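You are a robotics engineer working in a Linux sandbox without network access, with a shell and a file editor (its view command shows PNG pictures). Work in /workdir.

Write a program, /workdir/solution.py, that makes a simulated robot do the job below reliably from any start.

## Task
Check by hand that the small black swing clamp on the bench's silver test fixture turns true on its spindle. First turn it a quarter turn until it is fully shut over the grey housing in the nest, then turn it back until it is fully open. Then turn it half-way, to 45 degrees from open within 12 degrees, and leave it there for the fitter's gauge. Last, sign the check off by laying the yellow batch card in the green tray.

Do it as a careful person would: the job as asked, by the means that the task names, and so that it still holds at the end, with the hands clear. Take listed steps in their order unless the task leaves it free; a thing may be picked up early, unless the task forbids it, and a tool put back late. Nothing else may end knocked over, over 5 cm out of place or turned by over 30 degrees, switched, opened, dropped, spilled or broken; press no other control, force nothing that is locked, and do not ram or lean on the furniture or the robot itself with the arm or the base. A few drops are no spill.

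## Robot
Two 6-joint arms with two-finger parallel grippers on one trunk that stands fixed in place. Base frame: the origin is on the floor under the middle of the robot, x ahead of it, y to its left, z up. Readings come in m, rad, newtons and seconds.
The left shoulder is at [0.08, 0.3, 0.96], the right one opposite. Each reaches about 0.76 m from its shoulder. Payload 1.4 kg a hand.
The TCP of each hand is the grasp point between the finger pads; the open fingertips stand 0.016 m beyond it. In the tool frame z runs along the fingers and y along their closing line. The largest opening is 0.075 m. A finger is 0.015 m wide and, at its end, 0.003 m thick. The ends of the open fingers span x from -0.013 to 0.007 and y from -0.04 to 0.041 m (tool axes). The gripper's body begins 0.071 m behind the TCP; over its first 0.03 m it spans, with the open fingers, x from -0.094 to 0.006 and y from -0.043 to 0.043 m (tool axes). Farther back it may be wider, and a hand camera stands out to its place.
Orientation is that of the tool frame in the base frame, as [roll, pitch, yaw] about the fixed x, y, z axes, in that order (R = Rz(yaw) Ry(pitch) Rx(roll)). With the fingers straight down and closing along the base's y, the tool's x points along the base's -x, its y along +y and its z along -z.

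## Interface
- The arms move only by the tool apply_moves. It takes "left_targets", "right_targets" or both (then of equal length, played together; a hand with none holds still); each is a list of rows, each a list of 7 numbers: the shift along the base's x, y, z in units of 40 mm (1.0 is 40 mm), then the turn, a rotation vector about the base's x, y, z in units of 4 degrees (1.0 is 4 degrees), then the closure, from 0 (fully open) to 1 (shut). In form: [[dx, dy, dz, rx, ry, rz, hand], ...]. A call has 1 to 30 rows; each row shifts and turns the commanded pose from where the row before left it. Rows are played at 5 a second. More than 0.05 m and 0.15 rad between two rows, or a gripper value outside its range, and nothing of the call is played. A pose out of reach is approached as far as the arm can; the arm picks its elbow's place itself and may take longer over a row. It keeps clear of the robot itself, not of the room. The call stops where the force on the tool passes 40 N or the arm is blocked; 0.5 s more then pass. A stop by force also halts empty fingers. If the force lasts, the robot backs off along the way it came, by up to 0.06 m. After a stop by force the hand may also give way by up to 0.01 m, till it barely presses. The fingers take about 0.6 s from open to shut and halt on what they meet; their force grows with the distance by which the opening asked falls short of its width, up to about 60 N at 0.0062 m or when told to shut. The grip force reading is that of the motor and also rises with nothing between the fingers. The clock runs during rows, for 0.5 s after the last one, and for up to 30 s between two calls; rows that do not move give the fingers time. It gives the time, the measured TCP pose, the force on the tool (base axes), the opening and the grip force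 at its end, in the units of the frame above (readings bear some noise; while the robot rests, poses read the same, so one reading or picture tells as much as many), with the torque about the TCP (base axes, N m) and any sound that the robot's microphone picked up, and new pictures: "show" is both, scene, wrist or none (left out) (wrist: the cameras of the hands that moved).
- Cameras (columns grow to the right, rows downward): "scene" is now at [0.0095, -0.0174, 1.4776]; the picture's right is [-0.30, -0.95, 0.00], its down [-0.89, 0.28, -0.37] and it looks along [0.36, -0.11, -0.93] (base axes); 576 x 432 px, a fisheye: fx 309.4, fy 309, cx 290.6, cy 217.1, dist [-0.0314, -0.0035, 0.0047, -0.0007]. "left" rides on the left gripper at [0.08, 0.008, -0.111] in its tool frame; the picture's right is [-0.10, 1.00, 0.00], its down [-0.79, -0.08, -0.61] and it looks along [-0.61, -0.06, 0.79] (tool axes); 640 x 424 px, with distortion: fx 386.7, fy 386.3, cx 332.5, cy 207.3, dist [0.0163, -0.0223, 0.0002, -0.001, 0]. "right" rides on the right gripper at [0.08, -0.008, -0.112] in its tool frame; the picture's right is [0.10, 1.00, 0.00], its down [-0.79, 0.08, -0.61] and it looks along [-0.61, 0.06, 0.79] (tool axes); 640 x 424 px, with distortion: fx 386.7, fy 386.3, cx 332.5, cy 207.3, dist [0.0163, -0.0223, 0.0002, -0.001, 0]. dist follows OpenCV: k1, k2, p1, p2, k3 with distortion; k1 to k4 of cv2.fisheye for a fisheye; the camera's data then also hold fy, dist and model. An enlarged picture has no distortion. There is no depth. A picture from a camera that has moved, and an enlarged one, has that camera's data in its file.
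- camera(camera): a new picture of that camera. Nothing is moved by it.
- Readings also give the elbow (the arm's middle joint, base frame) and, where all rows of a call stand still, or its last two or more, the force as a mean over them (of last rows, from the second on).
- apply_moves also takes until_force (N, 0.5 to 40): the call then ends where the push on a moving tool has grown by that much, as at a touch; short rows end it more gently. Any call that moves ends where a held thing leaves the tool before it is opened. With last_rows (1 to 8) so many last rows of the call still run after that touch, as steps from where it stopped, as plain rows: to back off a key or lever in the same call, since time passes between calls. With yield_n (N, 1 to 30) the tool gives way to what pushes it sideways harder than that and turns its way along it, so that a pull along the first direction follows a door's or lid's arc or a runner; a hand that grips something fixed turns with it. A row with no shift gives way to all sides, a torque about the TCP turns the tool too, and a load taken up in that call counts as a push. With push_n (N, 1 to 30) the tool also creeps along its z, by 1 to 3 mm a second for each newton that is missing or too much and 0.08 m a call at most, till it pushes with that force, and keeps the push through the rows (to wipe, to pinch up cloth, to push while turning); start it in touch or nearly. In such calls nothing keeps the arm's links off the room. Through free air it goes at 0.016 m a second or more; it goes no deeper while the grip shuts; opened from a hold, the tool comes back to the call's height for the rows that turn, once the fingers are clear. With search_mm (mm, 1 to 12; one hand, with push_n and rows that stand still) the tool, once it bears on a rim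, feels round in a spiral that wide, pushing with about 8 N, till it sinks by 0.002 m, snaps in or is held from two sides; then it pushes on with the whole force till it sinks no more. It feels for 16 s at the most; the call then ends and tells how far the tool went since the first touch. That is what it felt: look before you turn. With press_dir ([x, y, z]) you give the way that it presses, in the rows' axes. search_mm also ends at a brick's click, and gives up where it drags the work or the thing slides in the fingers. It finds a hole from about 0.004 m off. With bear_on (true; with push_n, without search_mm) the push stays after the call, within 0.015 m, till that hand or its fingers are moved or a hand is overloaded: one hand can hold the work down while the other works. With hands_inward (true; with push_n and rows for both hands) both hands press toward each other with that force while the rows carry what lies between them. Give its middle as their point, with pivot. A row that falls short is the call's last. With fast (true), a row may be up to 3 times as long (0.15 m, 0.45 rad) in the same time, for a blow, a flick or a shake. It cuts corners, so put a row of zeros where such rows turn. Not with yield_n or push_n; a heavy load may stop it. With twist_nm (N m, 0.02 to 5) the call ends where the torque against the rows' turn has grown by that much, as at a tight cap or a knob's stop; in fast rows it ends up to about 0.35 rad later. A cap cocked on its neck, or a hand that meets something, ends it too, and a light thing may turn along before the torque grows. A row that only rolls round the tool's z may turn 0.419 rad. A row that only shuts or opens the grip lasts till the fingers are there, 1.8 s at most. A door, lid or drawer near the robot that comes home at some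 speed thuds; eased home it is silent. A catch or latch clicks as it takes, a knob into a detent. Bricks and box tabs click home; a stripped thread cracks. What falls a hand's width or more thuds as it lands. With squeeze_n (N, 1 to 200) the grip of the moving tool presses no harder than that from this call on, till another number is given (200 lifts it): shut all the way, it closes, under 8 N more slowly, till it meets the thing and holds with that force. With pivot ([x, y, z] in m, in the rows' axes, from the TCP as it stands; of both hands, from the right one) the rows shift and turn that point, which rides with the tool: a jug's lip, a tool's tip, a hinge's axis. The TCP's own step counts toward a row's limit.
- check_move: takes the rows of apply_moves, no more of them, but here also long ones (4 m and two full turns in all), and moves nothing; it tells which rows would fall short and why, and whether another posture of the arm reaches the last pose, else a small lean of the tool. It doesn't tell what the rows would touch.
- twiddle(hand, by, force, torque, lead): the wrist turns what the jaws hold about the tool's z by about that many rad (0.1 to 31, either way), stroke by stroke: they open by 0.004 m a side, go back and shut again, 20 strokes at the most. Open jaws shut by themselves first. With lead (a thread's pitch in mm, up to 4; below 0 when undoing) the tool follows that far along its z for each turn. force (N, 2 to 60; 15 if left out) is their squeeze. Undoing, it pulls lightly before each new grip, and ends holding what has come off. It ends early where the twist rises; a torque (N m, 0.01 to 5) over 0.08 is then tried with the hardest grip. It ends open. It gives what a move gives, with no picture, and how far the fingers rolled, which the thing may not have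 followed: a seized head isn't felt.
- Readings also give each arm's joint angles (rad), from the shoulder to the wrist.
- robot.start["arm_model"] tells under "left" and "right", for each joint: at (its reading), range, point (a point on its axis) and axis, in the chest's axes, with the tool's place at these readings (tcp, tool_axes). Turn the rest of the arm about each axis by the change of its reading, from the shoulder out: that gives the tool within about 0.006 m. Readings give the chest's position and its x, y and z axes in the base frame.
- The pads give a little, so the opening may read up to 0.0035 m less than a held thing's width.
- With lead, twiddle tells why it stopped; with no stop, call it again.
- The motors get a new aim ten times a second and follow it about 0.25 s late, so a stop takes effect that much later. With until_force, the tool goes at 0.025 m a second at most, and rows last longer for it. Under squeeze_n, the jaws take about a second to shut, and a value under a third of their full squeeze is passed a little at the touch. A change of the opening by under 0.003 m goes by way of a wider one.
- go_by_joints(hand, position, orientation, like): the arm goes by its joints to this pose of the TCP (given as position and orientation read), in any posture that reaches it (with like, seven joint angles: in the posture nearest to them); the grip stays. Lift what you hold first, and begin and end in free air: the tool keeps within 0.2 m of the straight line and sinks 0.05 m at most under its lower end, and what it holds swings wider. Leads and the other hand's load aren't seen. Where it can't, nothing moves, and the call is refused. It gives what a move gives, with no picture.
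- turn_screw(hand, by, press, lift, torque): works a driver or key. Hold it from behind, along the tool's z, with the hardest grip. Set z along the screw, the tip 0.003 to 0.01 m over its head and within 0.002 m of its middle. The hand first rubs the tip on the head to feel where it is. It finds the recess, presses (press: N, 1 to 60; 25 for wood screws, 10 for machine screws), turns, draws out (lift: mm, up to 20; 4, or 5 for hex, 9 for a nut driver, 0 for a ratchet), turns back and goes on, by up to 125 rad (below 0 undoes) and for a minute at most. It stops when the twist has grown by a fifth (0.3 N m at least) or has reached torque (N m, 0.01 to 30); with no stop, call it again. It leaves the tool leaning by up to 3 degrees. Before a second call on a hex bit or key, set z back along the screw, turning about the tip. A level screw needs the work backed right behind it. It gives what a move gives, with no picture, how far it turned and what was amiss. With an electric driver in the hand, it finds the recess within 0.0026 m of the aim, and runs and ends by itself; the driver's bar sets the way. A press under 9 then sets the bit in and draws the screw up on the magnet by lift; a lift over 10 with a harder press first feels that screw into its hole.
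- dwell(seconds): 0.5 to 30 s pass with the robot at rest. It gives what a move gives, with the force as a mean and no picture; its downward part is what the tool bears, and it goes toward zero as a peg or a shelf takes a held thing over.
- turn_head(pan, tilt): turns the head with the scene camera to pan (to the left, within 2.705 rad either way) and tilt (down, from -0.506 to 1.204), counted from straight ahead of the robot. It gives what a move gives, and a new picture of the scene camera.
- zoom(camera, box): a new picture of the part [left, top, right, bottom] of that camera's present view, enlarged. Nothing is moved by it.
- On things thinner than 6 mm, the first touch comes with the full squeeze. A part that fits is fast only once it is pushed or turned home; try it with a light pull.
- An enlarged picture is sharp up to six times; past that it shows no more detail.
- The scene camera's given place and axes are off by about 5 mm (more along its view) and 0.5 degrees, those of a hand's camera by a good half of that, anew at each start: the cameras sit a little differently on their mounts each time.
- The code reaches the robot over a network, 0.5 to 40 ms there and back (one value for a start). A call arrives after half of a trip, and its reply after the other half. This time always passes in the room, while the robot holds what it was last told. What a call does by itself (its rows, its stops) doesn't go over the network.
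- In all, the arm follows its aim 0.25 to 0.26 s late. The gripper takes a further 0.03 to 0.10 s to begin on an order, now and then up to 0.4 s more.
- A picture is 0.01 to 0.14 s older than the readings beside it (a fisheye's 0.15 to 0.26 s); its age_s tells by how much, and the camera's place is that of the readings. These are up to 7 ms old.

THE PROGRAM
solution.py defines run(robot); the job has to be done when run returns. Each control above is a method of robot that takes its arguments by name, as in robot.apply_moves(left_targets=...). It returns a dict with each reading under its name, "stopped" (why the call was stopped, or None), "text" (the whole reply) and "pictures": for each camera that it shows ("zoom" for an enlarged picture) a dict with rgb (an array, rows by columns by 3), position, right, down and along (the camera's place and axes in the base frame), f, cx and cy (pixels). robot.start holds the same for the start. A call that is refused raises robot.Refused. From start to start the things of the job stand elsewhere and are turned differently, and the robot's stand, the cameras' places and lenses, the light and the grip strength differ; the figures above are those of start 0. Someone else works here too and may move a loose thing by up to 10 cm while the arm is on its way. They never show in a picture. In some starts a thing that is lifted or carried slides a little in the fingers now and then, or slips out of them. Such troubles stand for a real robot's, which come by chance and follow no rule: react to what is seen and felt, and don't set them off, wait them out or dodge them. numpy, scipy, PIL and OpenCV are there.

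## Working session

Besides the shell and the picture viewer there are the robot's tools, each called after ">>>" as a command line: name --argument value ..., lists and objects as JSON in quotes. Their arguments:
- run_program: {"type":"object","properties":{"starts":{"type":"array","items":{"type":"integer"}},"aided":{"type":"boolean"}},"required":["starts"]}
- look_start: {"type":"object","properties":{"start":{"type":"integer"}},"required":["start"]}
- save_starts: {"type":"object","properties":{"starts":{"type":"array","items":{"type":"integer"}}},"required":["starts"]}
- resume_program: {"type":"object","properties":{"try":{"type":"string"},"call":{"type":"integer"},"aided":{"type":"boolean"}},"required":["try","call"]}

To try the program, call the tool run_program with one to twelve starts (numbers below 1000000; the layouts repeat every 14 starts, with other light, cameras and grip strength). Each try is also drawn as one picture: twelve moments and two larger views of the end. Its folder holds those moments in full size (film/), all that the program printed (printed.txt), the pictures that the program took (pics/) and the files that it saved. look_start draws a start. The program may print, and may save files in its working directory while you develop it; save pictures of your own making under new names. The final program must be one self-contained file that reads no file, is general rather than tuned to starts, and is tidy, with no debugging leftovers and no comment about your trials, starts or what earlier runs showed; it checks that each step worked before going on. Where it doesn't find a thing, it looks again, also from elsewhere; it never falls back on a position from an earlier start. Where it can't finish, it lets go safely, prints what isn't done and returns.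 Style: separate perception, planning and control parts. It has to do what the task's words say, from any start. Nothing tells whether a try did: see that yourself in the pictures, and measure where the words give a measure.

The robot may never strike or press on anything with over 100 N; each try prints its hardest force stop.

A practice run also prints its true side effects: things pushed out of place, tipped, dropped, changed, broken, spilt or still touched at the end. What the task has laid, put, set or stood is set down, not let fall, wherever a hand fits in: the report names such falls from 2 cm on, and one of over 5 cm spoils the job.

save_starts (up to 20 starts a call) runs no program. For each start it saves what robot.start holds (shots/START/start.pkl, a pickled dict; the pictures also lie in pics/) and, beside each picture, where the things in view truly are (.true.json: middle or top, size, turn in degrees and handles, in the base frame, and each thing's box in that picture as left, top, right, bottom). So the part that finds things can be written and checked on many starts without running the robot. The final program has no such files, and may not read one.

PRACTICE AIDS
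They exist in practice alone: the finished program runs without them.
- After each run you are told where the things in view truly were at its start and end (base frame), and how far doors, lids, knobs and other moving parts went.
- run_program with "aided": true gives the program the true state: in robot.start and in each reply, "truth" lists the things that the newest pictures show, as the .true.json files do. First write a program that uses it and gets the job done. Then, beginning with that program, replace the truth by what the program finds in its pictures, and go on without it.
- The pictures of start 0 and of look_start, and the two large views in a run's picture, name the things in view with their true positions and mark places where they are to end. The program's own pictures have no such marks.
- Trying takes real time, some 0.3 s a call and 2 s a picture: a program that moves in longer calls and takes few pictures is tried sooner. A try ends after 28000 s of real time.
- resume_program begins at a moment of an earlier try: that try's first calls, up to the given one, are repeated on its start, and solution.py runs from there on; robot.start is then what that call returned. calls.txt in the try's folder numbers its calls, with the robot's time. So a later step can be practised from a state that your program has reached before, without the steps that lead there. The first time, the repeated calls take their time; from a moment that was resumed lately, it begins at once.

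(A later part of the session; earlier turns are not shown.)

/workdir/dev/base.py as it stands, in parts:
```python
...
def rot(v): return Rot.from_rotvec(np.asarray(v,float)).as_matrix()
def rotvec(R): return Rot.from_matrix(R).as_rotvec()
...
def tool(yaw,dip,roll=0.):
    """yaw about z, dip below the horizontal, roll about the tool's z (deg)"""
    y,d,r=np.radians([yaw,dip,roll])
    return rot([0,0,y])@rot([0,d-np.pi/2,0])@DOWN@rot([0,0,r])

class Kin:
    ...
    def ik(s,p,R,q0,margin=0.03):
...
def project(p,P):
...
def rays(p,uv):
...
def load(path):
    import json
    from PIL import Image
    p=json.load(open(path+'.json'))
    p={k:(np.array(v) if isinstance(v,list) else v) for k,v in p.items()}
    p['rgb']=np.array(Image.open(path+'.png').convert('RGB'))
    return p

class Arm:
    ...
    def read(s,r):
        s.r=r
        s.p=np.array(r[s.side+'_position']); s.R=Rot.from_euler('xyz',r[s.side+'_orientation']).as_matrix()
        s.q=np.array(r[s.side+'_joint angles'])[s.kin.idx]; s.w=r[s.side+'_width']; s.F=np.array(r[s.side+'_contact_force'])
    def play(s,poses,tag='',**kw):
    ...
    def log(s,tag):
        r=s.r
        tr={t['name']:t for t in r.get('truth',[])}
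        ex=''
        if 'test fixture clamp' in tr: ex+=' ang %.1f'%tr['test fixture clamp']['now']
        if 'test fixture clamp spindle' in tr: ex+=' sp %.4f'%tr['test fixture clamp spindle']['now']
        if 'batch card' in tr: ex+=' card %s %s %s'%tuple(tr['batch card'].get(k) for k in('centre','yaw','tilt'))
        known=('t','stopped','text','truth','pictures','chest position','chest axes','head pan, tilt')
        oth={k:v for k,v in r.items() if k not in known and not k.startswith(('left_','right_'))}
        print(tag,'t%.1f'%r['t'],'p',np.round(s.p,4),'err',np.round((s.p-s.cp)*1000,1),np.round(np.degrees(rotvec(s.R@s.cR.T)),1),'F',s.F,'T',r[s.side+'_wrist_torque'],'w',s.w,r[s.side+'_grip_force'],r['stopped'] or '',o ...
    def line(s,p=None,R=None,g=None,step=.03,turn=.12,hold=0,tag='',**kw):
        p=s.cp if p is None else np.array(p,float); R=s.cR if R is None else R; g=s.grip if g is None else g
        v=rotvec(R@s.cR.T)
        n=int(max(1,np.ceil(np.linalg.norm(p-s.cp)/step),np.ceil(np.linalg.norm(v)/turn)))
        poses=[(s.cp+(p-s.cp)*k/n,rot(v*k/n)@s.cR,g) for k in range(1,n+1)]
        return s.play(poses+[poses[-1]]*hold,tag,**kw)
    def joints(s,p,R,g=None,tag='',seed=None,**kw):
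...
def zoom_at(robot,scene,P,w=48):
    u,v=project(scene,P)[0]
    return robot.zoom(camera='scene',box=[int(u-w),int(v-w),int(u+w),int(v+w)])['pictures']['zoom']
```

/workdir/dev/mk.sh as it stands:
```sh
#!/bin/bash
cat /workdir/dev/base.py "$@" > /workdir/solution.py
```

View /workdir/pics/a.png

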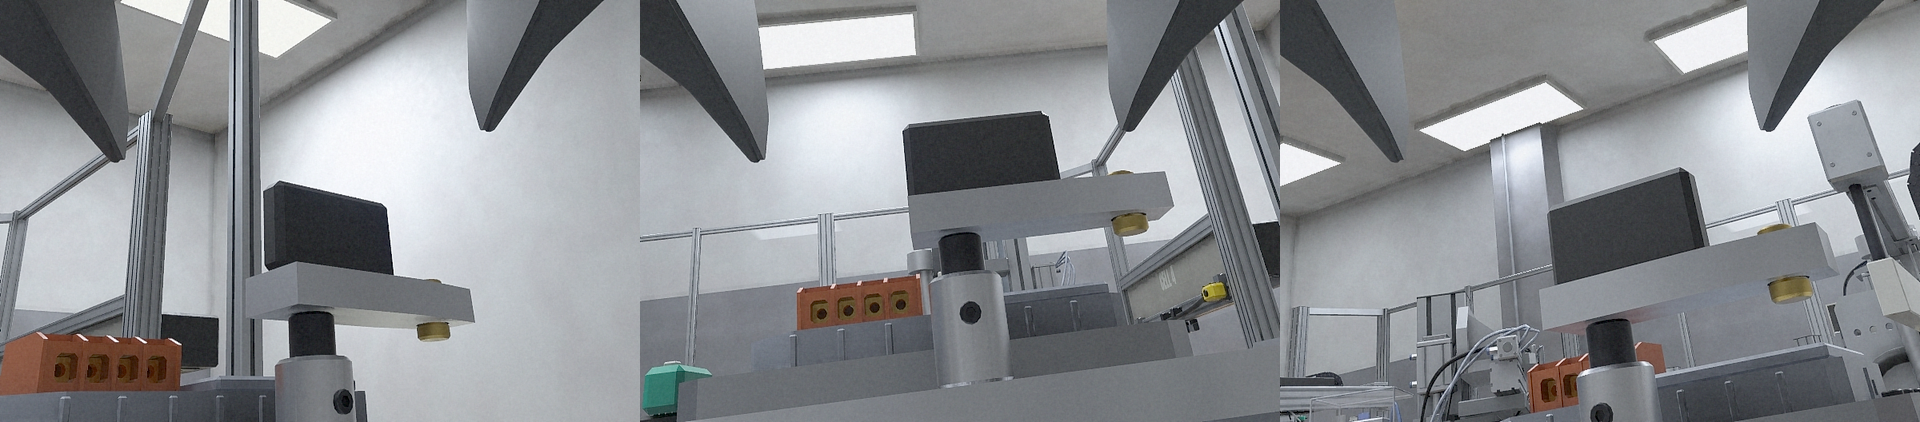

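```bash
cd /workdir/dev; cat > fit.py <<'EOF'
def block(u0,u1,half,z0,z1,bevel=0.):
    pts=[]
    for inset in np.eye(3):
        bu,bn,bz=bevel*(1-inset)
        pts+=[(u,n,z) for u in (u0+bu,u1-bu) for n in (-half+bn,half-bn) for z in (z0+bz,z1-bz)]
    return np.unique(np.array(pts),axis=0)
def drum(u,r,z0,z1):
    a=np.linspace(0,2*np.pi,24,endpoint=False)
    return np.array([(u+r*np.cos(t),r*np.sin(t),z) for t in a for z in (z0,z1)])
DIMS=dict(t0=-.012,t1=.028,th=.004,tz=.031,tb=.0015,a0=-.012,a1=.053,ah=.008,az=.011,sr=.006,sz=-.011,pr=.010,pz=-.038,br=.0045,bz=-.005,hr=.0045,hz=.014)
def clamp_parts(d):
    return [('black',block(d['t0'],d['t1'],d['th'],d['az']-d['tb'],d['tz'],d['tb'])),
            ('silver',block(d['a0'],d['a1'],d['ah'],0,d['az'])),
            ('black',drum(0,d['sr'],d['sz'],0)),
            ('silver',drum(0,d['pr'],d['pz'],d['sz'])),
            ('brass',drum(.044,d['br'],d['bz'],0)),
            ('brass',drum(.044,d['hr'],d['az'],d['hz']))]
PARTS=clamp_parts(DIMS)
def clamp_frame(x):
    return rot([x[3],x[4],0])@rot([0,0,x[5]])
def channels(rgb,blur):
    im=cv2.GaussianBlur(rgb.astype(np.float32),(0,0),blur)+12
    lg=np.log(im)
    return np.log(im.mean(2)), (lg[...,0]+lg[...,1])/2-lg[...,2]
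def inside(poly,uv,margin=0.):
    """uv inside a convex, counter-clockwise polygon grown by margin"""
    e=np.roll(poly,-1,0)-poly
    n=np.c_[e[:,1],-e[:,0]]/(np.linalg.norm(e,axis=1,keepdims=True)+1e-9)
    return (((uv[:,None]-poly)*n).sum(2)<margin).all(1)
def hull(uv):
    return cv2.convexHull(uv.astype(np.float32),clockwise=False,returnPoints=False)[:,0]
def outline(pic,x,parts,spacing=4.,masks=()):
    """visible outline samples: part, vertex pair, share, normal, channel, sign"""
    R=clamp_frame(x); eye=((pic['position']-x[:3])@R)[2]
    uvs=[project(pic,v@R.T+x[:3]) for _,v in parts]
    hs=[hull(uv) for uv in uvs]
    rank=[abs(np.clip(eye,v[:,2].min(),v[:,2].max())-eye)+1e-3*abs(v[:,2].mean()-eye) for _,v in parts]
    out=[]
    for k,((kind,v),uv,h) in enumerate(zip(parts,uvs,hs)):
        a,b=h,np.roll(h,-1)
        ln=np.linalg.norm(uv[b]-uv[a],axis=1); cum=np.r_[0,np.cumsum(ln)]
        s=np.arange(spacing/2,cum[-1],spacing/(2 if kind=='brass' else 1)); i=np.searchsorted(cum,s)-1; t=(s-cum[i])/ln[i]
        e=(uv[b]-uv[a])[i]/ln[i,None]; n=np.c_[e[:,1],-e[:,0]]
        q=uv[a[i]]+e*(t*ln[i])[:,None]
        sign=np.full(len(s),{'black':1,'silver':0,'brass':-1}[kind]); keep=np.ones(len(s),bool)
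        for j,(other,_) in enumerate(parts):
            if j==k: continue
            if rank[j]<rank[k]: keep&=~inside(uvs[j][hs[j]],q,1.)
            elif kind=='silver' and other=='black': sign[inside(uvs[j][hs[j]],q+2*n)]=-1
        for m in masks: keep&=~inside(m,q)
        H,W=pic['rgb'].shape[:2]
        keep&=(q[:,0]>3)&(q[:,0]<W-4)&(q[:,1]>3)&(q[:,1]<H-4)
        out.append(np.c_[np.full(len(s),k),a[i],b[i],t,n,np.full(len(s),kind=='brass'),sign,q][keep])
    return np.vstack(out)
def sample_points(o,parts):
    P=np.zeros((len(o),3))
    for k,(_,v) in enumerate(parts):
        m=o[:,0]==k; a,b,t=o[m,1].astype(int),o[m,2].astype(int),o[m,3:4]
        P[m]=v[a]*(1-t)+v[b]*t
    return P
def find_edges(ch,o,reach):
    s=np.arange(-reach-1,reach+1.01,.5)
    uv=(o[:,None,8:10]+s[None,:,None]*o[:,None,4:6]).astype(np.float32)
    prof=np.where(o[:,6:7]>0,cv2.remap(ch[1],uv[...,0],uv[...,1],cv2.INTER_LINEAR,borderMode=cv2.BORDER_REPLICATE),cv2.remap(ch[0],uv[...,0],uv[...,1],cv2.INTER_LINEAR,borderMode=cv2.BORDER_REPLICATE))
    prof=np.exp(prof*.7); g=(prof[:,4:]-prof[:,:-4])/prof.mean(1,keepdims=True)/.7; s=s[2:-2]
    g=np.where(o[:,7:8]==0,np.abs(g),g*o[:,7:8])
    j=np.clip((g*np.exp(-.5*(s/reach)**2)).argmax(1),1,len(s)-2); i=np.arange(len(o))
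    a,b,c=g[i,j-1],g[i,j],g[i,j+1]
    off=s[j]+.5*np.clip(.5*(a-c)/np.minimum(a-2*b+c,-1e-6),-1,1)
    return o[:,8:10]+off[:,None]*o[:,4:6],b
def refine(pic,x,parts=PARTS,masks=(),tilt_sd=.07,reaches=(8,6,4,3,2,2)):
    ch=channels(pic['rgb'],.8); x=np.array(x,float)
    for reach in reaches:
        o=outline(pic,x,parts,3.,masks); P=sample_points(o,parts)
        hit,g=find_edges(ch,o,reach)
        w=np.clip(g/.25,0,1)*np.where(o[:,7]==0,.5,1)
        def res(y):
            return np.r_[w*((project(pic,P@clamp_frame(y).T+y[:3])-hit)*o[:,4:6]).sum(1),y[3:5]/tilt_sd]
        x=least_squares(res,x,loss='cauchy',f_scale=reach/4,x_scale=[.001]*3+[.02]*3,max_nfev=15).x
    d=((project(pic,P@clamp_frame(x).T+x[:3])-hit)*o[:,4:6]).sum(1)
    m=o[:,7]!=0
    return x,float(((np.abs(d)<1.2)&(g>.12))[m].mean()),(o,hit,w)
def coarse(pic,x,span,parts=PARTS,masks=(),headings=(0,),scales=(1,),blur=2.):
    ch=channels(pic['rgb'],blur); best=(-1,None)
    G=[[cv2.copyMakeBorder(cv2.Sobel(c,cv2.CV_32F,a,1-a)*blur*.3,span,span,span,span,cv2.BORDER_CONSTANT) for a in (1,0)] for c in ch]
    for dh in headings:
        for sc in scales:
            y=np.array(x,float); y[5]+=dh; y[:3]=pic['position']+(y[:3]-pic['position'])*sc
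            o=outline(pic,y,parts,5.,masks); o=o[o[:,7]!=0]
            S=np.zeros((span+1,span+1),np.float32)
            for _,_,_,_,nx,ny,c,sg,u,v in o:
                sl=np.s_[int(round(v)):int(round(v))+2*span+1:2,int(round(u)):int(round(u))+2*span+1:2]
                S+=np.clip(sg*(nx*G[int(c)][0][sl]+ny*G[int(c)][1][sl]),-.5,.5)
            S/=max(len(o),20)
            j,i=np.unravel_index(S.argmax(),S.shape)
            if S[j,i]>best[0]:
                uv=project(pic,y[:3])[0]+[2*i-span,2*j-span]; d=rays(pic,uv)[0]
                y[:3]=pic['position']+d*((y[:3]-pic['position'])@pic['along'])/(d@pic['along'])
                best=(float(S[j,i]),y)
    return best
def draw(pic,x,parts=PARTS,masks=(),k=2):
    im=cv2.resize((255*(pic['rgb']/255.)**.7).astype(np.uint8),None,fx=k,fy=k,interpolation=cv2.INTER_CUBIC)
    o=outline(pic,x,parts,3.,masks)
    for r in o:
        cv2.circle(im,(int(round((r[8]+.5)*k-.5)),int(round((r[9]+.5)*k-.5))),1,[(0,255,255),(255,0,0),(0,255,0)][int(r[7])],-1)
    for m in masks: cv2.polylines(im,[(m*k).astype(np.int32)],True,(255,255,0))
    return im,o[:,8:10].mean(0)*k
def crop(im,c,w,h,flip=True):
    im=cv2.copyMakeBorder(im,h,h,w,w,cv2.BORDER_CONSTANT); u,v=int(c[0])+w,int(c[1])+h
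    im=im[v-h//2:v+h//2,u-w//2:u+w//2]
    return im[::-1,::-1] if flip else im
EOF
cat > t3.py <<'EOF'
from base import *
exec(open('fit.py').read())
from PIL import Image
pics=[load('../runs/005_start0/pics/'+n) for n in('004_zoom','006_zoom','009_zoom')]+[load('../runs/003_start0/pics/002_zoom')]
xs=[]
for p in pics:
    sc,x=coarse(p,[.738,.202,1.053+.015,0,0,-np.pi/2],120,scales=(.94,1,1.06) if p is not pics[-1] else (1,),blur=3)
    x,q,_=refine(p,x,tilt_sd=.07 if p is not pics[-1] else .005); xs.append(x); print(sc,q,np.round(x[:3],4),np.round(np.degrees(x[3:]),1))
free=[k for k in DIMS if k not in('tb',)]
D=dict(DIMS)
for reach in (8,6,5,4,3,3,2,2):
    parts=clamp_parts(D); obs=[]
    for p,x in zip(pics,xs):
        o=outline(p,x,parts,3.); hit,g=find_edges(channels(p['rgb'],.8),o,reach); obs.append((o,hit,np.clip(g/.2,0,1)))
    def res(z):
        d=dict(D); d.update(zip(free,z[:len(free)])); pr=clamp_parts(d); r=[]
        for i,(p,(o,hit,w)) in enumerate(zip(pics,obs)):
            y=z[len(free)+6*i:][:6]
            r.append(w*((project(p,sample_points(o,pr)@clamp_frame(y).T+y[:3])-hit)*o[:,4:6]).sum(1))
        r.append(z[-3:-1]/.002); r.append((z[:len(free)]-[DIMS[k] for k in free])/.004)
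        return np.concatenate(r)
    z=least_squares(res,np.r_[[D[k] for k in free],np.concatenate(xs)],loss='cauchy',f_scale=reach/4,x_scale=.001,max_nfev=25).x
    D.update(zip(free,z[:len(free)])); xs=list(z[len(free):].reshape(-1,6))
print({k:round(float(v),4) for k,v in D.items()})
for x in xs: print(np.round(x[:3],4),np.round(np.degrees(x[3:]),1))
ims=[crop(*draw(p,x,clamp_parts(D)),640,560,i<3) for i,(p,x) in enumerate(zip(pics,xs))]
Image.fromarray(np.vstack([np.hstack(ims[:2]),np.hstack(ims[2:])])).save('../pics/a.png')
EOF
time python3 t3.py
```

```text
0.3537065088748932 0.5202952029520295 [0.7459 0.1956 1.0726] [  1.5  -2.8 -95.6]
0.37616851925849915 0.5096774193548387 [0.7291 0.2011 1.0725] [ -1.9  -7.6 -86.1]
0.31552785634994507 0.5427728613569321 [0.7331 0.2002 1.0678] [ -1.9  -5.4 -88.1]
0.36404529213905334 0.6506024096385542 [0.7294 0.1979 1.0683] [ -1.4  -0.1 -93.5]
{'t0': -0.0121, 't1': 0.028, 'th': 0.0036, 'tz': 0.031, 'tb': 0.0015, 'a0': -0.0121, 'a1': 0.0529, 'ah': 0.01, 'az': 0.0092, 'sr': 0.0053, 'sz': -0.01, 'pr': 0.0091, 'pz': -0.0429, 'br': 0.0041, 'bz': -0.0028, 'hr': 0.0035, 'hz': 0.0116}
[0.7333 0.2066 1.0694] [  0.5  -3.9 -90.3]
[0.7306 0.2016 1.0739] [ -0.7  -3.9 -90.6]
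[0.7307 0.1996 1.0678] [ -2.5  -0.3 -87.2]
[0.7333 0.1994 1.0661] [ -0.    0.  -90.6]
real	0m7.486s
user	0m12.014s
sys	0m0.324s
```

View /workdir/pics/a.png

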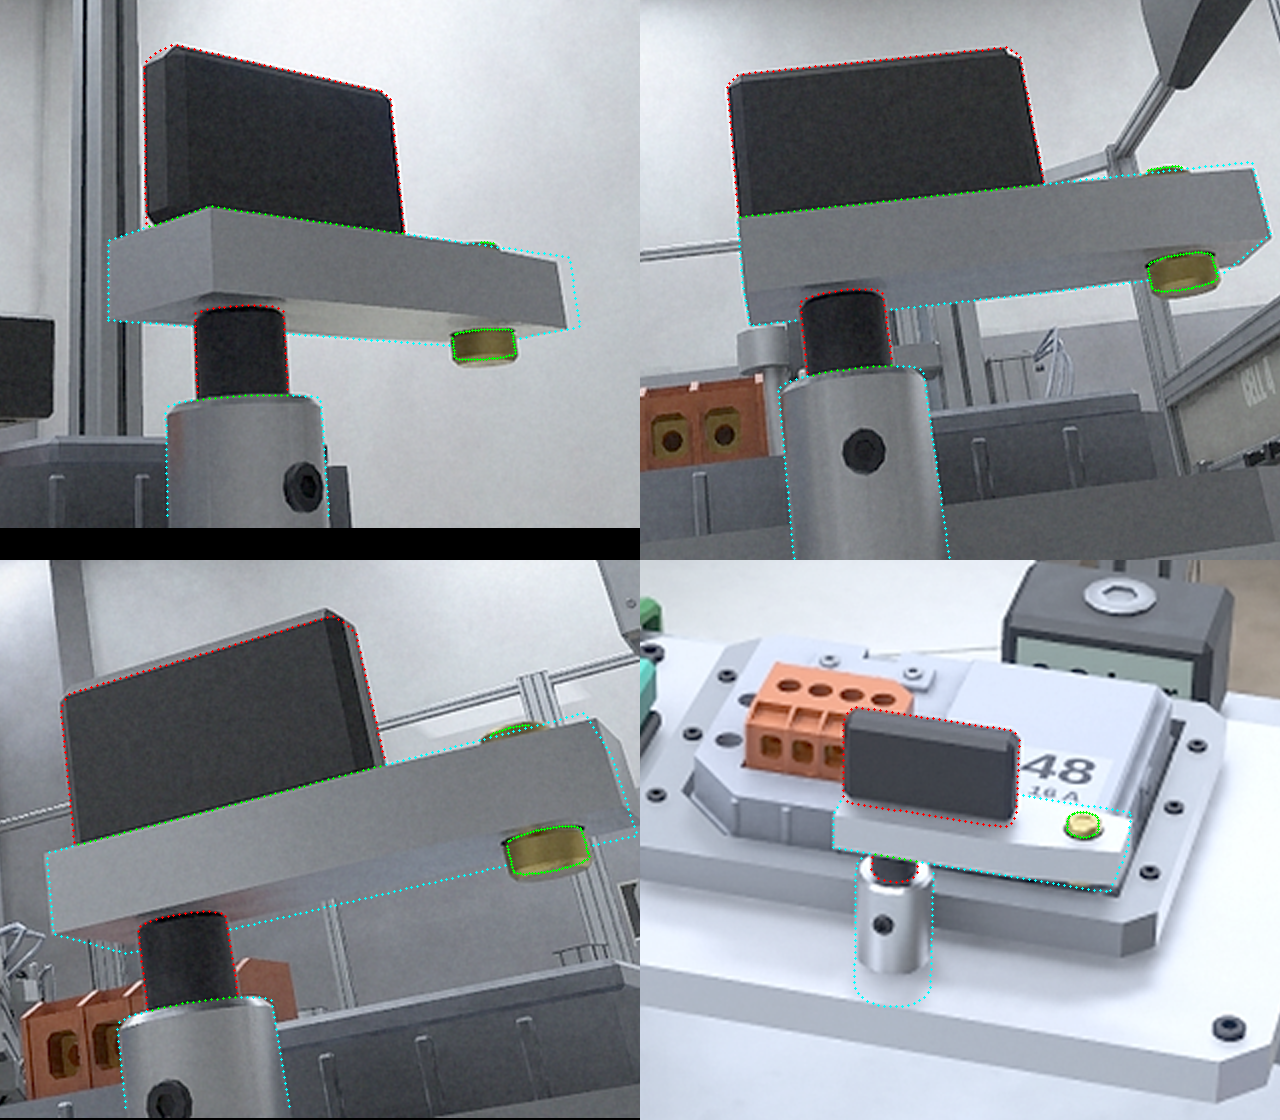

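```bash
cd /workdir/dev; python3 - <<'EOF'
s=open('fit.py').read()
s=s.replace("""('silver',block(d['a0'],d['a1'],d['ah'],0,d['az'])),""","""('silver',np.array([(u,s*h,z) for u,h in ((d['a0'],d['ah']),(d['am'],d['ah']),(d['a1'],d['ah1'])) for s in (-1,1) for z in (0,d['az'])])),""")
s=s.replace("DIMS=dict(t0=-.012,t1=.028,th=.004,tz=.031,tb=.0015,a0=-.012,a1=.053,ah=.008,az=.011,sr=.006,sz=-.011,pr=.010,pz=-.038,br=.0045,bz=-.005,hr=.0045,hz=.014)",
"DIMS=dict(t0=-.012,t1=.028,th=.004,tz=.032,tb=.0015,a0=-.012,am=.0,a1=.052,ah=.011,ah1=.007,az=.010,sr=.0055,sz=-.010,pr=.0095,pz=-.034,br=.0045,bz=-.004,hr=.004,hz=.013)")
open('fit.py','w').write(s)
EOF
sed -i "s/if k not in('tb',)/if k not in('tb','pz')/" t3.py; python3 t3.py
cat > e3.py <<'EOF'
def settle(L,p,R,tol=.0015,n=5,tag='settle',**kw):
    for i in range(n):
        e=p-L.p; v=rotvec(R@L.R.T)
        if np.linalg.norm(e)<tol: break
        L.line(L.cp+e*.9,rot(v*.7)@L.cR,tag=tag,step=.005,hold=1)
def goto(L,p,R,step=.01,tag='goto',**kw):
    L.line(L.cp+(p-L.p),R@L.R.T@L.cR,tag=tag,step=step,turn=.06,hold=1,**kw)
def look(robot,L,x,span=70,headings=(0,)):
    pic=robot.camera(camera='left')['pictures']['left']
    x=np.array(x,float)
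    sc,x=coarse(pic,x,span,scales=(.95,1,1.05),headings=headings)
    x,q,_=refine(pic,x)
    print('LOOK %.2f %.2f'%(sc,q),np.round(x[:3],4),np.round(np.degrees(x[3:]),1))
    return x
def swing(L,piv,deg,n,tag,**kw):
    for k in range(n):
        m=max(1,int(abs(deg)/n/2.5)); c,R0=L.cp.copy(),L.cR.copy()
        poses=[]
        for j in range(1,m+1):
            Z=rot([0,0,np.radians(deg)/n*j/m]); poses.append((piv+Z@(c-piv),Z@R0,L.grip))
        L.play(poses+poses[-1:],tag=tag+' %.0f'%np.degrees(np.arctan2(L.cR[1,2],L.cR[0,2])),**kw)
def grip(robot,L,x,psi,heading,opening):
    R=tool(psi,5); x=x.copy(); x[5]=np.radians(heading)
    def tgt(x): return x[:3]+clamp_frame(x)@[.008,0,.027]
    p=tgt(x)-R[:,2]*.06
    L.line(p,R,g=opening,step=.01,turn=.06,hold=1,tag='pre')
    x=look(robot,L,x,headings=(-.15,0,.15))
    goto(L,tgt(x)-R[:,2]*.045,R); settle(L,tgt(x)-R[:,2]*.045,R,n=2)
    x=look(robot,L,x,20)
    goto(L,tgt(x)-R[:,2]*.025,R); settle(L,tgt(x)-R[:,2]*.025,R,n=3)
    goto(L,tgt(x)-R[:,2]*.002,R); settle(L,tgt(x)-R[:,2]*.002,R,n=2)
    L.line(g=1,hold=6,squeeze_n=20,tag='SQ',show='wrist')
    return x
def release(L,g):
    L.line(g=g,hold=3,tag='open')
    L.line(L.cp-L.cR[:,2]*.06,step=.01,tag='back')
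def run(robot):
    th={t['name']:t for t in robot.start['truth']}
    P=np.array(th['test fixture clamp']['pivot'])
    L=Arm(robot,'left')
    robot.turn_head(pan=0.28,tilt=0.6)
    az=np.degrees(np.arctan2(P[1]-.3,P[0]-.06))
    L.joints([.60,P[1],1.10],tool(az-10,8),tag='pre')
    x=np.r_[P+[0,0,.015],0,0,-np.pi/2]
    x=grip(robot,L,x,az-13,-90,.1)
    swing(L,x[:3],43,4,'sw')
    release(L,.1)
    x=grip(robot,L,x,az-30,-47,.4)
    swing(L,x[:3],30-az+10,6,'sw')
    robot.camera(camera='left')
    swing(L,x[:3],-(35-az+10),4,'sw')
    release(L,.4)
    x=grip(robot,L,x,az+30,-35+az,.1)
    swing(L,x[:3],-(65+az),6,'sw')
    robot.camera(camera='left')
    swing(L,x[:3],55,3,'sw')
    release(L,.1)
    x[5]=np.radians(-45)
    look(robot,L,x,headings=(-.15,0,.15))
EOF
python3 - <<'EOF'
s=open('/workdir/dev/base.py').read()
s=s.replace("not k.startswith(('left_','right_'))","not k.startswith(('left','right'))")
s=s.replace("if 'batch card' in tr:","if 'batch card' in tr and getattr(s,'card',0):")
open('/workdir/dev/base.py','w').write(s)
EOF
./mk.sh fit.py e3.py
```

```text
0.4033855199813843 0.7364620938628159 [0.7375 0.203  1.0703] [  0.4  -4.2 -91.5]
0.40349745750427246 0.6538461538461539 [0.7362 0.2011 1.0752] [ -0.1  -4.8 -95.2]
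0.3315591812133789 0.6320754716981132 [0.7327 0.2004 1.0676] [ -3.4   0.7 -85.4]
0.3980690836906433 0.6601307189542484 [0.7412 0.2013 1.0609] [  0.2  -2.5 -90.6]
{'t0': -0.0122, 't1': 0.028, 'th': 0.0036, 'tz': 0.031, 'tb': 0.0015, 'a0': -0.0121, 'am': 0.0284, 'a1': 0.0542, 'ah': 0.0102, 'ah1': 0.0069, 'az': 0.0092, 'sr': 0.0053, 'sz': -0.01, 'pr': 0.0091, 'pz': -0.034, 'br': 0.0041, 'bz': -0.0029, 'hr': 0.0034, 'hz': 0.0116}
[0.7335 0.2064 1.0695] [  0.4  -4.1 -90.3]
[0.7309 0.2015 1.074 ] [ -0.6  -4.1 -90.7]
[0.7305 0.1995 1.0677] [ -2.4  -0.3 -88. ]
[0.7352 0.1998 1.0649] [ -0.  -0. -91.]
```

>>> run_program --starts '[0]' --aided true

```text
start 0: the program ran to its end; ended at 100 s after 63 calls; force stops 0; side effects: none; picture: runs/006_start0/film.png
truly, at the start (base frame, m): test fixture clamp middle [0.738, 0.187, 1.064], turned to 0.0 degrees (shut 90.0, open 0.0); batch card middle [0.443, -0.013, 0.88], turned 118.0 degrees; green pass tray middle [0.458, -0.253, 0.902], turned -100.0 degrees; terminal block middle [0.645, 0.29, 0.893], turned -114.0 degrees; terminal block middle [0.65, 0.38, 0.893], turned -87.0 degrees; switch housing middle [0.648, 0.5, 0.892], turned -87.0 degrees
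truly, at the end (base frame, m): test fixture clamp middle [0.753, 0.202, 1.056], turned to 90.0 degrees (shut 90.0, open 0.0); batch card middle [0.443, -0.013, 0.88], turned 118.0 degrees; green pass tray middle [0.458, -0.253, 0.902], turned -100.0 degrees; test fixture clamp spindle middle [0.738, 0.202, 1.036], slid to 0.008 (shut 0.0, open 0.008); test fixture clamp pad middle [0.782, 0.202, 1.045], slid to 0.0012 (shut 0.0, open 0.003); terminal block middle [0.792, 0.233, 1.04], turned -90.0 degrees; test fixture tilting table middle [0.793, 0.213, 1.01], turned to 0.0 degrees (shut 0.0, open 65.0); switch housing middle [0.804, 0.211, 1.031], turned -90.0 degrees; terminal block middle [0.67, 0.014, 0.905], turned -90.0 degrees; switch housing middle [0.682, -0.008, 0.896], turned -90.0 degrees; switch housing middle [0.788, -0.008, 0.896], turned -92.0 degrees; black parts tray middle [0.735, -0.08, 0.891], turned -90.0 degrees; air valve middle [1.015, 0.118, 0.953], turned to 90.0 degrees (shut 0.0, open 90.0); terminal block middle [0.669, -0.131, 0.905], turned -87.0 degrees; switch housing middle [0.648, 0.5, 0.892], turned -87.0 degrees; switch housing middle [0.682, -0.152, 0.896], turned -87.0 degrees
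truly, parts that move: test fixture clamp turns from 90 (shut) to 0 (open) degrees: 0 at the start, 0 to 90 on the way, 90 at the end; test fixture tilting table turns from 0 (shut) to 65 (open) degrees: 0 at the start, 0 to 0 on the way, 0 at the end; air valve turns from 0 (shut) to 90 (open) degrees: 90 at the start, 90 to 90 on the way, 90 at the end; test fixture clamp spindle slides from 0 (shut) to 8 (open) mm: 0 at the start, 0 to 8 on the way, 8 at the end; test fixture clamp pad slides from 0 (shut) to 3 (open) mm: -0 at the start, -0 to 1.2 on the way, 1.2 at the end; press ram slides from -1 (shut) to 52 (open) mm: -0 at the start, -0 to -0 on the way, -0 at the end
] F [-8.   2.5 -2.4] T [-0.01, -0.07, -0.02] w 0.0671 0.0    ang 48.1 sp 0.0043
settle t74.3 p [0.6966 0.1796 1.0965] err [-2.6 -1.7  5.7] [-0.4 -0.3  0.1] F [-2.5  0.  -0.6] T [-0.02, 0.04, -0.02] w 0.0671 0.0    ang 48.1 sp 0.0043
LOOK 0.37 0.69 [0.7346 0.2053 1.0653] [ -1.1  -3.2 -44.1]
goto t75.8 p [0.7159 0.1901 1.0956] err [-2.4 -2.6  6.5] [-0.7 -0.6  0.3] F [-8.9  1.4 -2.2] T [-0.03, -0.08, 0.08] w 0.0671 0.1    ang 48.1 sp 0.0043
goto t77.1 p [0.7365 0.2002 1.0935] err [-2.9 -1.9  7.1] [-0.5 -0.8  0.3] F [-7.9  1.9 -2.8] T [-0.04, -0.12, 0.07] w 0.0671 0.1    ang 48.1 sp 0.0043
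SQ t81.0 p [0.7379 0.1979 1.0907] err [-1.5 -4.2  4.3] [-0.4 -0.4 -0.7] F [-8.8  2.6  0.4] T [-0.06, -0.19, -0.09] w 0.0384 17.0    ang 48.1 sp 0.0043
sw 22 t82.4 p [0.7374 0.1977 1.0921] err [-1.4 -3.6  5.7] [-0.9 -0.8  0.8] F [ 7.4 -4.9  3.6] T [-0.12, 0.04, 0.13] w 0.0372 17.2    ang 45.5 sp 0.0040
sw 12 t85.0 p [0.7389 0.199  1.0888] err [ 0.8 -1.7  2.4] [-0.1 -0.7  0.2] F [ 8.1 -1.3  2.4] T [-0.13, -0.03, -0.24] w 0.0123 7.3    ang 84.2 sp 0.0075
sw 3 t86.3 p [0.74   0.203  1.0886] err [2.7 2.8 2.2] [-0.9 -0.5  2.6] F [ 4.  -2.   1.7] T [-0.13, 0.0, 0.44] w 0.0082 29.8  {'heard': 'click'}  ang 88.5 sp 0.0079
sw -7 t87.7 p [0.7389 0.2013 1.0896] err [2.5 1.5 3.2] [-0.7 -0.8  1.6] F [ 1.4 -1.7  0.7] T [-0.08, 0.01, 0.23] w 0.0078 27.4    ang 76.3 sp 0.0068
sw -16 t89.0 p [0.7382 0.2    1.0898] err [2.7 0.4 3.4] [-0.2 -1.2  1.6] F [-3.4 -1.8  0.6] T [-0.05, -0.11, 0.12] w 0.0078 27.1    ang 66.3 sp 0.0059
sw -26 t90.3 p [0.7375 0.1992 1.0897] err [ 2.9 -0.3  3.3] [ 0.4 -1.1  1.8] F [-5.4 -1.1 -0.1] T [-0.06, -0.16, 0.11] w 0.0078 28.2    ang 57.1 sp 0.0051
sw -35 t92.5 p [0.7388 0.1978 1.0898] err [ 2.4 -2.   3.4] [-0.2 -1.  -1. ] F [ 6.2 -0.1  2.8] T [-0.08, -0.23, -0.12] w 0.0078 27.7    ang 72.2 sp 0.0064
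sw -17 t94.6 p [0.7388 0.1998 1.0882] err [ 0.8 -0.8  1.8] [-0.8 -0.4 -1.6] F [-5.8  2.7  0.7] T [-0.16, -0.21, -0.3] w 0.0078 28.3    ang 88.9 sp 0.0079
sw 1 t96.7 p [0.739  0.1992 1.0866] err [-0.3 -2.7  0.2] [ 0.4  1.6 -2.8] F [1.2 1.8 3. ] T [-0.24, 0.28, -0.96] w 0.0171 19.8  {'heard': 'click'}  ang 90.0 sp 0.0080
open t98.3 p [0.7375 0.203  1.0915] err [-1.8  1.1  5.1] [ 0.1  0.2 -0.2] F [-2.6  1.9  0.8] T [0.05, 0.08, -0.08] w 0.0674 0.1    ang 90.0 sp 0.0080
back t100.2 p [0.6858 0.1823 1.0842] err [ 2.7  0.6 -7.8] [0.6 1.2 0. ] F [ 7.9 -1.7  2.7] T [0.11, 0.12, -0.05] w 0.0674 0.1    ang 90.0 sp 0.0080
LOOK 0.13 0.15 [0.7372 0.2009 1.0661] [  4.6  -3.1 -43.7]
```

```bash
cd /workdir/runs/006_start0; grep -v -E "^(settle|goto)" printed.txt | head -42 | sed -E 's/ p \[[^]]*\]//; s/ +/ /g' | cut -c1-170
```

```text
pre t4.4 err [-0.1 3.9 5.5] [-0.3 -0.3 0.9] F [-0.2 1.4 0.8] T [0.02, 0.06, -0.01] w 0.075 0.1 ang 0.0
pre t6.9 err [-3.3 -0.9 3.1] [ 0.1 -0.6 0.2] F [-6.2 -0.8 -0.7] T [-0.02, -0.07, 0.04] w 0.068 0.0 ang 0.0
LOOK 0.43 0.82 [0.7371 0.2041 1.0733] [ -0. -4.3 -91.6]
LOOK 0.42 0.77 [0.7362 0.2042 1.0721] [ -0.3 -4.4 -91.4]
SQ t16.9 err [-2.6 -1.1 5.4] [-0.2 -0.4 -0.4] F [-6.7 1.5 0.6] T [0.0, -0.09, -0.01] w 0.0391 16.1 ang 0.1 sp 0.0000
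sw -21 t18.4 err [-1.1 -1.9 5.1] [-0.2 -0.2 -1. ] F [-5.2 0.3 0.5] T [-0.04, -0.07, -0.05] w 0.0386 17.2 ang 13.5 sp 0.0012
sw -11 t19.9 err [-1.9 -2.4 4.3] [-0.6 -0.6 -0.9] F [-7. 2. 0.5] T [-0.14, -0.15, -0.09] w 0.0384 17.3 ang 24.7 sp 0.0022
sw 0 t21.4 err [-2. -1.4 2.7] [-0.7 -0.5 -1. ] F [-7.9 3.1 -0.2] T [-0.15, -0.13, -0.12] w 0.0384 16.6 ang 35.7 sp 0.0032
sw 11 t22.9 err [-1.3 -0.5 0.6] [-1.1 -0.3 -0.2] F [-10.5 2.6 -0.4] T [-0.25, -0.2, -0.1] w 0.0384 16.1 ang 47.7 sp 0.0042
open t24.5 err [-1.3 -0.1 0.9] [-0.6 -0.1 -0.1] F [-5.2 1.9 -1. ] T [-0.06, -0.02, -0.04] w 0.0674 0.1 ang 47.7 sp 0.0042
back t26.5 err [ 2.3 0.1 -9.5] [ 0.1 0.9 -0.2] F [12.8 -4.9 2.2] T [0.05, 0.07, -0.03] w 0.0674 0.1 ang 47.5 sp 0.0042
pre t31.3 err [-1.7 -1.7 4.3] [-0. -0.2 0. ] F [-11.1 -0.9 -2.1] T [0.02, -0.03, 0.05] w 0.0464 0.2 ang 47.5 sp 0.0042
LOOK 0.43 0.71 [0.7381 0.2033 1.0656] [ 0.3 -3.7 -43.3]
LOOK 0.41 0.75 [0.7378 0.1987 1.0663] [ -0. -4. -43.7]
SQ t47.6 err [-0.4 0.8 1.4] [ 0.7 -0.4 0. ] F [-8.1 0.5 0.5] T [0.2, -0.19, 0.03] w 0.008 22.0 ang 52.0 sp 0.0046
sw -38 t49.0 err [-0.4 1.3 1.8] [ 1.2 -0.6 -1.2] F [3.6 1.2 2.3] T [0.33, 0.01, -0.02] w 0.008 21.9 ang 58.7 sp 0.0052
sw -30 t50.3 err [-0.7 1.8 1.6] [ 0.9 -0.3 -1.3] F [3.5 0.8 3. ] T [0.21, -0.02, -0.05] w 0.008 21.8 ang 66.7 sp 0.0059
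sw -22 t51.6 err [-0.9 2.3 1.3] [ 0.8 0.2 -1.1] F [3.6 1.2 3.1] T [0.13, 0.06, -0.19] w 0.0078 21.8 ang 74.7 sp 0.0066
sw -14 t52.9 err [-1.1 2.7 0.7] [ 0.6 0.5 -0.8] F [3.6 1.2 2.4] T [0.02, 0.08, -0.33] w 0.008 22.5 ang 81.9 sp 0.0073
sw -6 t54.3 err [-1.9 3.1 -0.5] [ 0.2 0.4 -1.1] F [-8. 3.1 -0.6] T [-0.07, -0.17, -0.37] w 0.0082 23.3 ang 89.0 sp 0.0079
sw 2 t56.1 err [-1.7 2. -1.4] [ 0.3 1.5 -3.1] F [-7.7 6.1 0.2] T [-0.23, 0.33, -1.1] w 0.0108 20.8 {'heard': 'click'} ang 90.0 sp 0.0080
sw 10 t57.9 err [ 0. 5.3 -0.6] [-0.1 0.7 2. ] F [ 5.3 -1.4 2.4] T [-0.06, 0.2, 0.29] w 0.008 17.0 ang 89.7 sp 0.0080
sw -3 t59.6 err [0.5 6.1 0.5] [0.4 0.4 3. ] F [ 0. -1.8 -0.6] T [0.08, 0.06, 0.33] w 0.0084 20.8 ang 79.7 sp 0.0071
sw -17 t61.3 err [0.3 3.6 0.8] [ 1. -0.4 1.7] F [-9. -0.9 0. ] T [0.22, -0.09, 0.13] w 0.008 17.2 ang 62.2 sp 0.0055
sw -30 t63.1 err [2.5 2.5 1.2] [ 1.1 -0.9 1. ] F [-17.3 -0.2 0.4] T [0.1, -0.38, 0.18] w 0.0082 18.5 ang 48.1 sp 0.0043
open t64.7 err [ 3. 1.1 -3.6] [ 0.9 -0.1 0.9] F [ 7. -0.1 1.6] T [0.03, -0.02, 0.1] w 0.045 0.1 ang 48.1 sp 0.0043
back t66.6 err [ 2.1 -1.4 -10. ] [0.1 1.2 0.1] F [13.3 0.7 1.8] T [0.0, 0.08, 0.09] w 0.045 0.0 ang 48.1 sp 0.0043
pre t71.1 err [-0.8 2.3 4.8] [-0.1 -0.4 -0.1] F [-6.9 3. -3. ] T [-0.04, -0.07, -0.03] w 0.0671 0.1 ang 48.1 sp 0.0043
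LOOK 0.38 0.70 [0.7337 0.2016 1.0648] [ -1. -3.4 -43.4]
LOOK 0.37 0.69 [0.7346 0.2053 1.0653] [ -1.1 -3.2 -44.1]
SQ t81.0 err [-1.5 -4.2 4.3] [-0.4 -0.4 -0.7] F [-8.8 2.6 0.4] T [-0.06, -0.19, -0.09] w 0.0384 17.0 ang 48.1 sp 0.0043
sw 22 t82.4 err [-1.4 -3.6 5.7] [-0.9 -0.8 0.8] F [ 7.4 -4.9 3.6] T [-0.12, 0.04, 0.13] w 0.0372 17.2 ang 45.5 sp 0.0040
sw 12 t85.0 err [ 0.8 -1.7 2.4] [-0.1 -0.7 0.2] F [ 8.1 -1.3 2.4] T [-0.13, -0.03, -0.24] w 0.0123 7.3 ang 84.2 sp 0.0075
sw 3 t86.3 err [2.7 2.8 2.2] [-0.9 -0.5 2.6] F [ 4. -2. 1.7] T [-0.13, 0.0, 0.44] w 0.0082 29.8 {'heard': 'click'} ang 88.5 sp 0.0079
sw -7 t87.7 err [2.5 1.5 3.2] [-0.7 -0.8 1.6] F [ 1.4 -1.7 0.7] T [-0.08, 0.01, 0.23] w 0.0078 27.4 ang 76.3 sp 0.0068
sw -16 t89.0 err [2.7 0.4 3.4] [-0.2 -1.2 1.6] F [-3.4 -1.8 0.6] T [-0.05, -0.11, 0.12] w 0.0078 27.1 ang 66.3 sp 0.0059
sw -26 t90.3 err [ 2.9 -0.3 3.3] [ 0.4 -1.1 1.8] F [-5.4 -1.1 -0.1] T [-0.06, -0.16, 0.11] w 0.0078 28.2 ang 57.1 sp 0.0051
sw -35 t92.5 err [ 2.4 -2. 3.4] [-0.2 -1. -1. ] F [ 6.2 -0.1 2.8] T [-0.08, -0.23, -0.12] w 0.0078 27.7 ang 72.2 sp 0.0064
sw -17 t94.6 err [ 0.8 -0.8 1.8] [-0.8 -0.4 -1.6] F [-5.8 2.7 0.7] T [-0.16, -0.21, -0.3] w 0.0078 28.3 ang 88.9 sp 0.0079
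sw 1 t96.7 err [-0.3 -2.7 0.2] [ 0.4 1.6 -2.8] F [1.2 1.8 3. ] T [-0.24, 0.28, -0.96] w 0.0171 19.8 {'heard': 'click'} ang 90.0 sp 0.0080
open t98.3 err [-1.8 1.1 5.1] [ 0.1 0.2 -0.2] F [-2.6 1.9 0.8] T [0.05, 0.08, -0.08] w 0.0674 0.1 ang 90.0 sp 0.0080
back t100.2 err [ 2.7 0.6 -7.8] [0.6 1.2 0. ] F [ 7.9 -1.7 2.7] T [0.11, 0.12, -0.05] w 0.0674 0.1 ang 90.0 sp 0.0080
```

```bash
cd /workdir/dev; cat > t4.py <<'EOF'
from base import *
s=pickle.load(open('../shots/0/start.pkl','rb'))
k=Kin(s,'left')
for yp in (0.152,0.202,0.302):
  for dip in (-6,-3,0,3,6):
    out=[]
    for sg in(-1,1):
        best=None
        for yaw in range(0,70,1):
            R=tool(sg*yaw,dip)
            p=np.array([.736,yp,1.094])
            if sg>0: p=p+.008*np.array([.7,-.7,0])-.004*R[:,2]
            q,e=k.ik(p,R,np.array([0,1,.8,0,1.57,0]))
            if e<3e-4 and q[2]>.5: best=(sg*yaw,np.round(q,2))
        out.append(best)
    print(yp,dip,out[1][0]-out[0][0],out)
EOF
python3 t4.py; cd ../runs/006_start0/pics; ls *left.png | tr '\n' ' '
```

```text
0.152 -6 86 [(-56, array([ 0.01,  1.12,  0.56, -0.29,  0.61,  0.15])), (30, array([ 0.43,  1.15,  0.51, -0.26,  2.51, -0.15]))]
0.152 -3 81 [(-54, array([ 0.02,  1.09,  0.55, -0.16,  0.65,  0.07])), (27, array([ 0.41,  1.09,  0.56, -0.16,  2.45, -0.06]))]
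0.152 0 77 [(-52, array([ 0.03,  1.09,  0.5 , -0.02,  0.69,  0.  ])), (25, array([ 0.4 ,  1.08,  0.51, -0.02,  2.41, -0.  ]))]
0.152 3 69 [(-48, array([ 0.05,  1.04,  0.54,  0.07,  0.78, -0.05])), (21, array([0.39, 1.04, 0.54, 0.07, 2.32, 0.05]))]
0.152 6 61 [(-44, array([ 0.07,  1.02,  0.52,  0.16,  0.87, -0.09])), (17, array([0.37, 1.02, 0.52, 0.16, 2.23, 0.08]))]
0.202 -6 93 [(-56, array([-0.07,  1.14,  0.52, -0.31,  0.53,  0.18])), (37, array([ 0.37,  1.13,  0.55, -0.31,  2.57, -0.17]))]
0.202 -3 89 [(-54, array([-0.07,  1.11,  0.53, -0.16,  0.56,  0.08])), (35, array([ 0.36,  1.09,  0.55, -0.17,  2.54, -0.08]))]
0.202 0 84 [(-51, array([-0.05,  1.06,  0.55, -0.04,  0.63,  0.  ])), (33, array([ 0.35,  1.08,  0.51, -0.02,  2.5 , -0.  ]))]
0.202 3 77 [(-48, array([-0.04,  1.04,  0.53,  0.08,  0.69, -0.06])), (29, array([0.33, 1.03, 0.55, 0.07, 2.41, 0.06]))]
0.202 6 69 [(-44, array([-0.02,  1.01,  0.54,  0.17,  0.78, -0.11])), (25, array([0.32, 1.  , 0.55, 0.16, 2.32, 0.1 ]))]
0.302 -6 99 [(-50, array([-0.23,  1.14,  0.54, -0.34,  0.48,  0.2 ])), (49, array([ 0.23,  1.16,  0.51, -0.31,  2.65, -0.2 ]))]
0.302 -3 95 [(-48, array([-0.22,  1.1 ,  0.55, -0.18,  0.51,  0.09])), (47, array([ 0.23,  1.11,  0.52, -0.17,  2.61, -0.09]))]
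0.302 0 90 [(-46, array([-0.21,  1.08,  0.52, -0.03,  0.55,  0.  ])), (44, array([ 0.22,  1.07,  0.54, -0.04,  2.55, -0.  ]))]
0.302 3 84 [(-43, array([-0.2 ,  1.06,  0.5 ,  0.1 ,  0.62, -0.07])), (41, array([0.2 , 1.04, 0.53, 0.08, 2.49, 0.07]))]
0.302 6 76 [(-39, array([-0.18,  1.02,  0.52,  0.19,  0.71, -0.12])), (37, array([0.19, 1.  , 0.55, 0.18, 2.4 , 0.11]))]
000_left.png 005_left.png 007_left.png 013_left.png 024_left.png 027_left.png 035_left.png 044_left.png 055_left.png 059_left.png 063_left.png 072_left.png 080_left.png 
```

```bash
cd /workdir/dev; cat > e4.py <<'EOF'
def run(robot):
    th={t['name']:t for t in robot.start['truth']}
    c=np.array(th['batch card']['centre']); yaw=th['batch card']['yaw']
    L=Arm(robot,'left');L.card=1
    sc=robot.turn_head(pan=0.1,tilt=0.95)['pictures']['scene']
    psi=(yaw+90+120)%180-120
    R=tool(psi,90)
    L.joints(c+[0,0,.06],R,g=.1,tag='pre',show='wrist')
    L.line(c+[0,0,-.01],step=.004,until_force=6,tag='touch',show='wrist')
    L.cp=L.p.copy()
    L.line(hold=8,push_n=12,bear_on=True,tag='push',show='wrist')
    zoom_at(robot,sc,c,60)
    L.play([(L.cp,L.cR,g) for g in np.linspace(.1,.5,8)],push_n=12,bear_on=True,tag='half',show='wrist')
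    L.play([(L.cp,L.cR,g) for g in np.linspace(.5,1,8)],push_n=12,tag='shut',show='wrist')
    zoom_at(robot,sc,c,60)
    L.line(L.cp+[0,0,.06],step=.01,tag='lift',show='wrist')
    zoom_at(robot,sc,c,60)
EOF
./mk.sh fit.py e4.py
```

```text
(no output)
```

>>> run_program --starts '[12]' --aided true

```text
start 12: the program ran to its end; ended at 14 s after 10 calls; force stops 0; side effects: none; picture: runs/007_start12/film.png
truly, at the start (base frame, m): test fixture clamp middle [0.738, 0.137, 1.064], turned to 0.0 degrees (shut 90.0, open 0.0); batch card middle [0.4, 0.052, 0.88], turned 59.0 degrees; green pass tray middle [0.394, -0.25, 0.902], turned -89.0 degrees; terminal block middle [0.583, 0.3, 0.893], turned -87.0 degrees; terminal block middle [0.578, 0.21, 0.893], turned -114.0 degrees; switch housing middle [0.648, 0.45, 0.892], turned -87.0 degrees
truly, at the end (base frame, m): test fixture clamp middle [0.738, 0.137, 1.064], turned to 0.0 degrees (shut 90.0, open 0.0); batch card middle [0.403, 0.059, 0.88], turned 59.0 degrees; green pass tray middle [0.394, -0.25, 0.902], turned -89.0 degrees; terminal block middle [0.603, -0.066, 0.905], turned -90.0 degrees; switch housing middle [0.615, -0.088, 0.896], turned -90.0 degrees; terminal block middle [0.602, -0.211, 0.905], turned -87.0 degrees; black parts tray middle [0.668, -0.16, 0.891], turned -90.0 degrees; switch housing middle [0.721, -0.088, 0.896], turned -92.0 degrees; switch housing middle [0.615, -0.232, 0.896], turned -87.0 degrees; test fixture tilting table middle [0.793, 0.163, 1.01], turned to 0.0 degrees (shut 0.0, open 65.0); switch housing middle [0.721, -0.232, 0.896], turned -87.0 degrees; terminal block middle [0.792, 0.182, 1.04], turned -90.0 degrees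; switch housing middle [0.804, 0.16, 1.031], turned -90.0 degrees
truly, parts that move: test fixture clamp turns from 90 (shut) to 0 (open) degrees: 0 at the start, 0 to 0 on the way, 0 at the end; test fixture tilting table turns from 0 (shut) to 65 (open) degrees: 0 at the start, 0 to 0 on the way, 0 at the end
pre t3.8 p [0.3977 0.052  0.9434] err [-2.3  0.   3.4] [-0.3  0.2  0.1] F [-9.9  6.6 -3.4] T [-0.05, -0.03, -0.05] w 0.0679 0.1    ang 0.0 card [0.4, 0.052, 0.88] 59.0 0
touch t4.9 p [0.3992 0.0525 0.9431] err [-0.8  0.5 73.1] [-0.4  0.1  0.2] F [-10.1   6.5  -3.9] T [0.01, -0.12, 0.03] w 0.0679 0.0 stopped in row 3 (left hand): the force on the tool changed by as much as was asked; the commanded pose now lies on the row's line, as far along as the tool got {'stopped in row 3 (left hand)': "the force on the tool changed by as much as was asked; the commanded pose now lies on the row's line, as far along as the tool got"}  ang 0.0 card [0.4, 0.052, 0.88] 59.0 0
push t7.2 p [0.3996 0.0512 0.8994] err [  0.4  -1.3 -43.7] [-0.2  0.1  0.1] F [0.6 0.9 0.9] T [-0.12, 0.01, 0.05] w 0.0679 0.1    ang 0.0 card [0.4, 0.052, 0.88] 59.0 0
half t9.4 p [0.3982 0.0475 0.8974] err [ -1.   -5.  -45.7] [-2.  -0.7  0.2] F [ 2.3 -2.5 10. ] T [-0.11, 0.1, 0.0] w 0.0378 1.7    ang 0.0 card [0.403, 0.057, 0.88] 59.0 0
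shut t11.7 p [0.3994 0.0465 0.8969] err [  0.2  -6.  -46.2] [-2.5 -1.6  0.2] F [ 2.9 -2.9 14.2] T [0.0, 0.01, -0.03] w 0.0 40.0    ang 0.0 card [0.404, 0.058, 0.88] 59.0 0
lift t13.7 p [0.3978 0.0502 0.928 ] err [ -1.4  -2.3 -75.1] [-0.5 -0.1  0.1] F [-6.2  3.8 -0.9] T [-0.07, 0.0, -0.04] w 0.0 40.6    ang 0.0 card [0.403, 0.059, 0.88] 59.0 0
```

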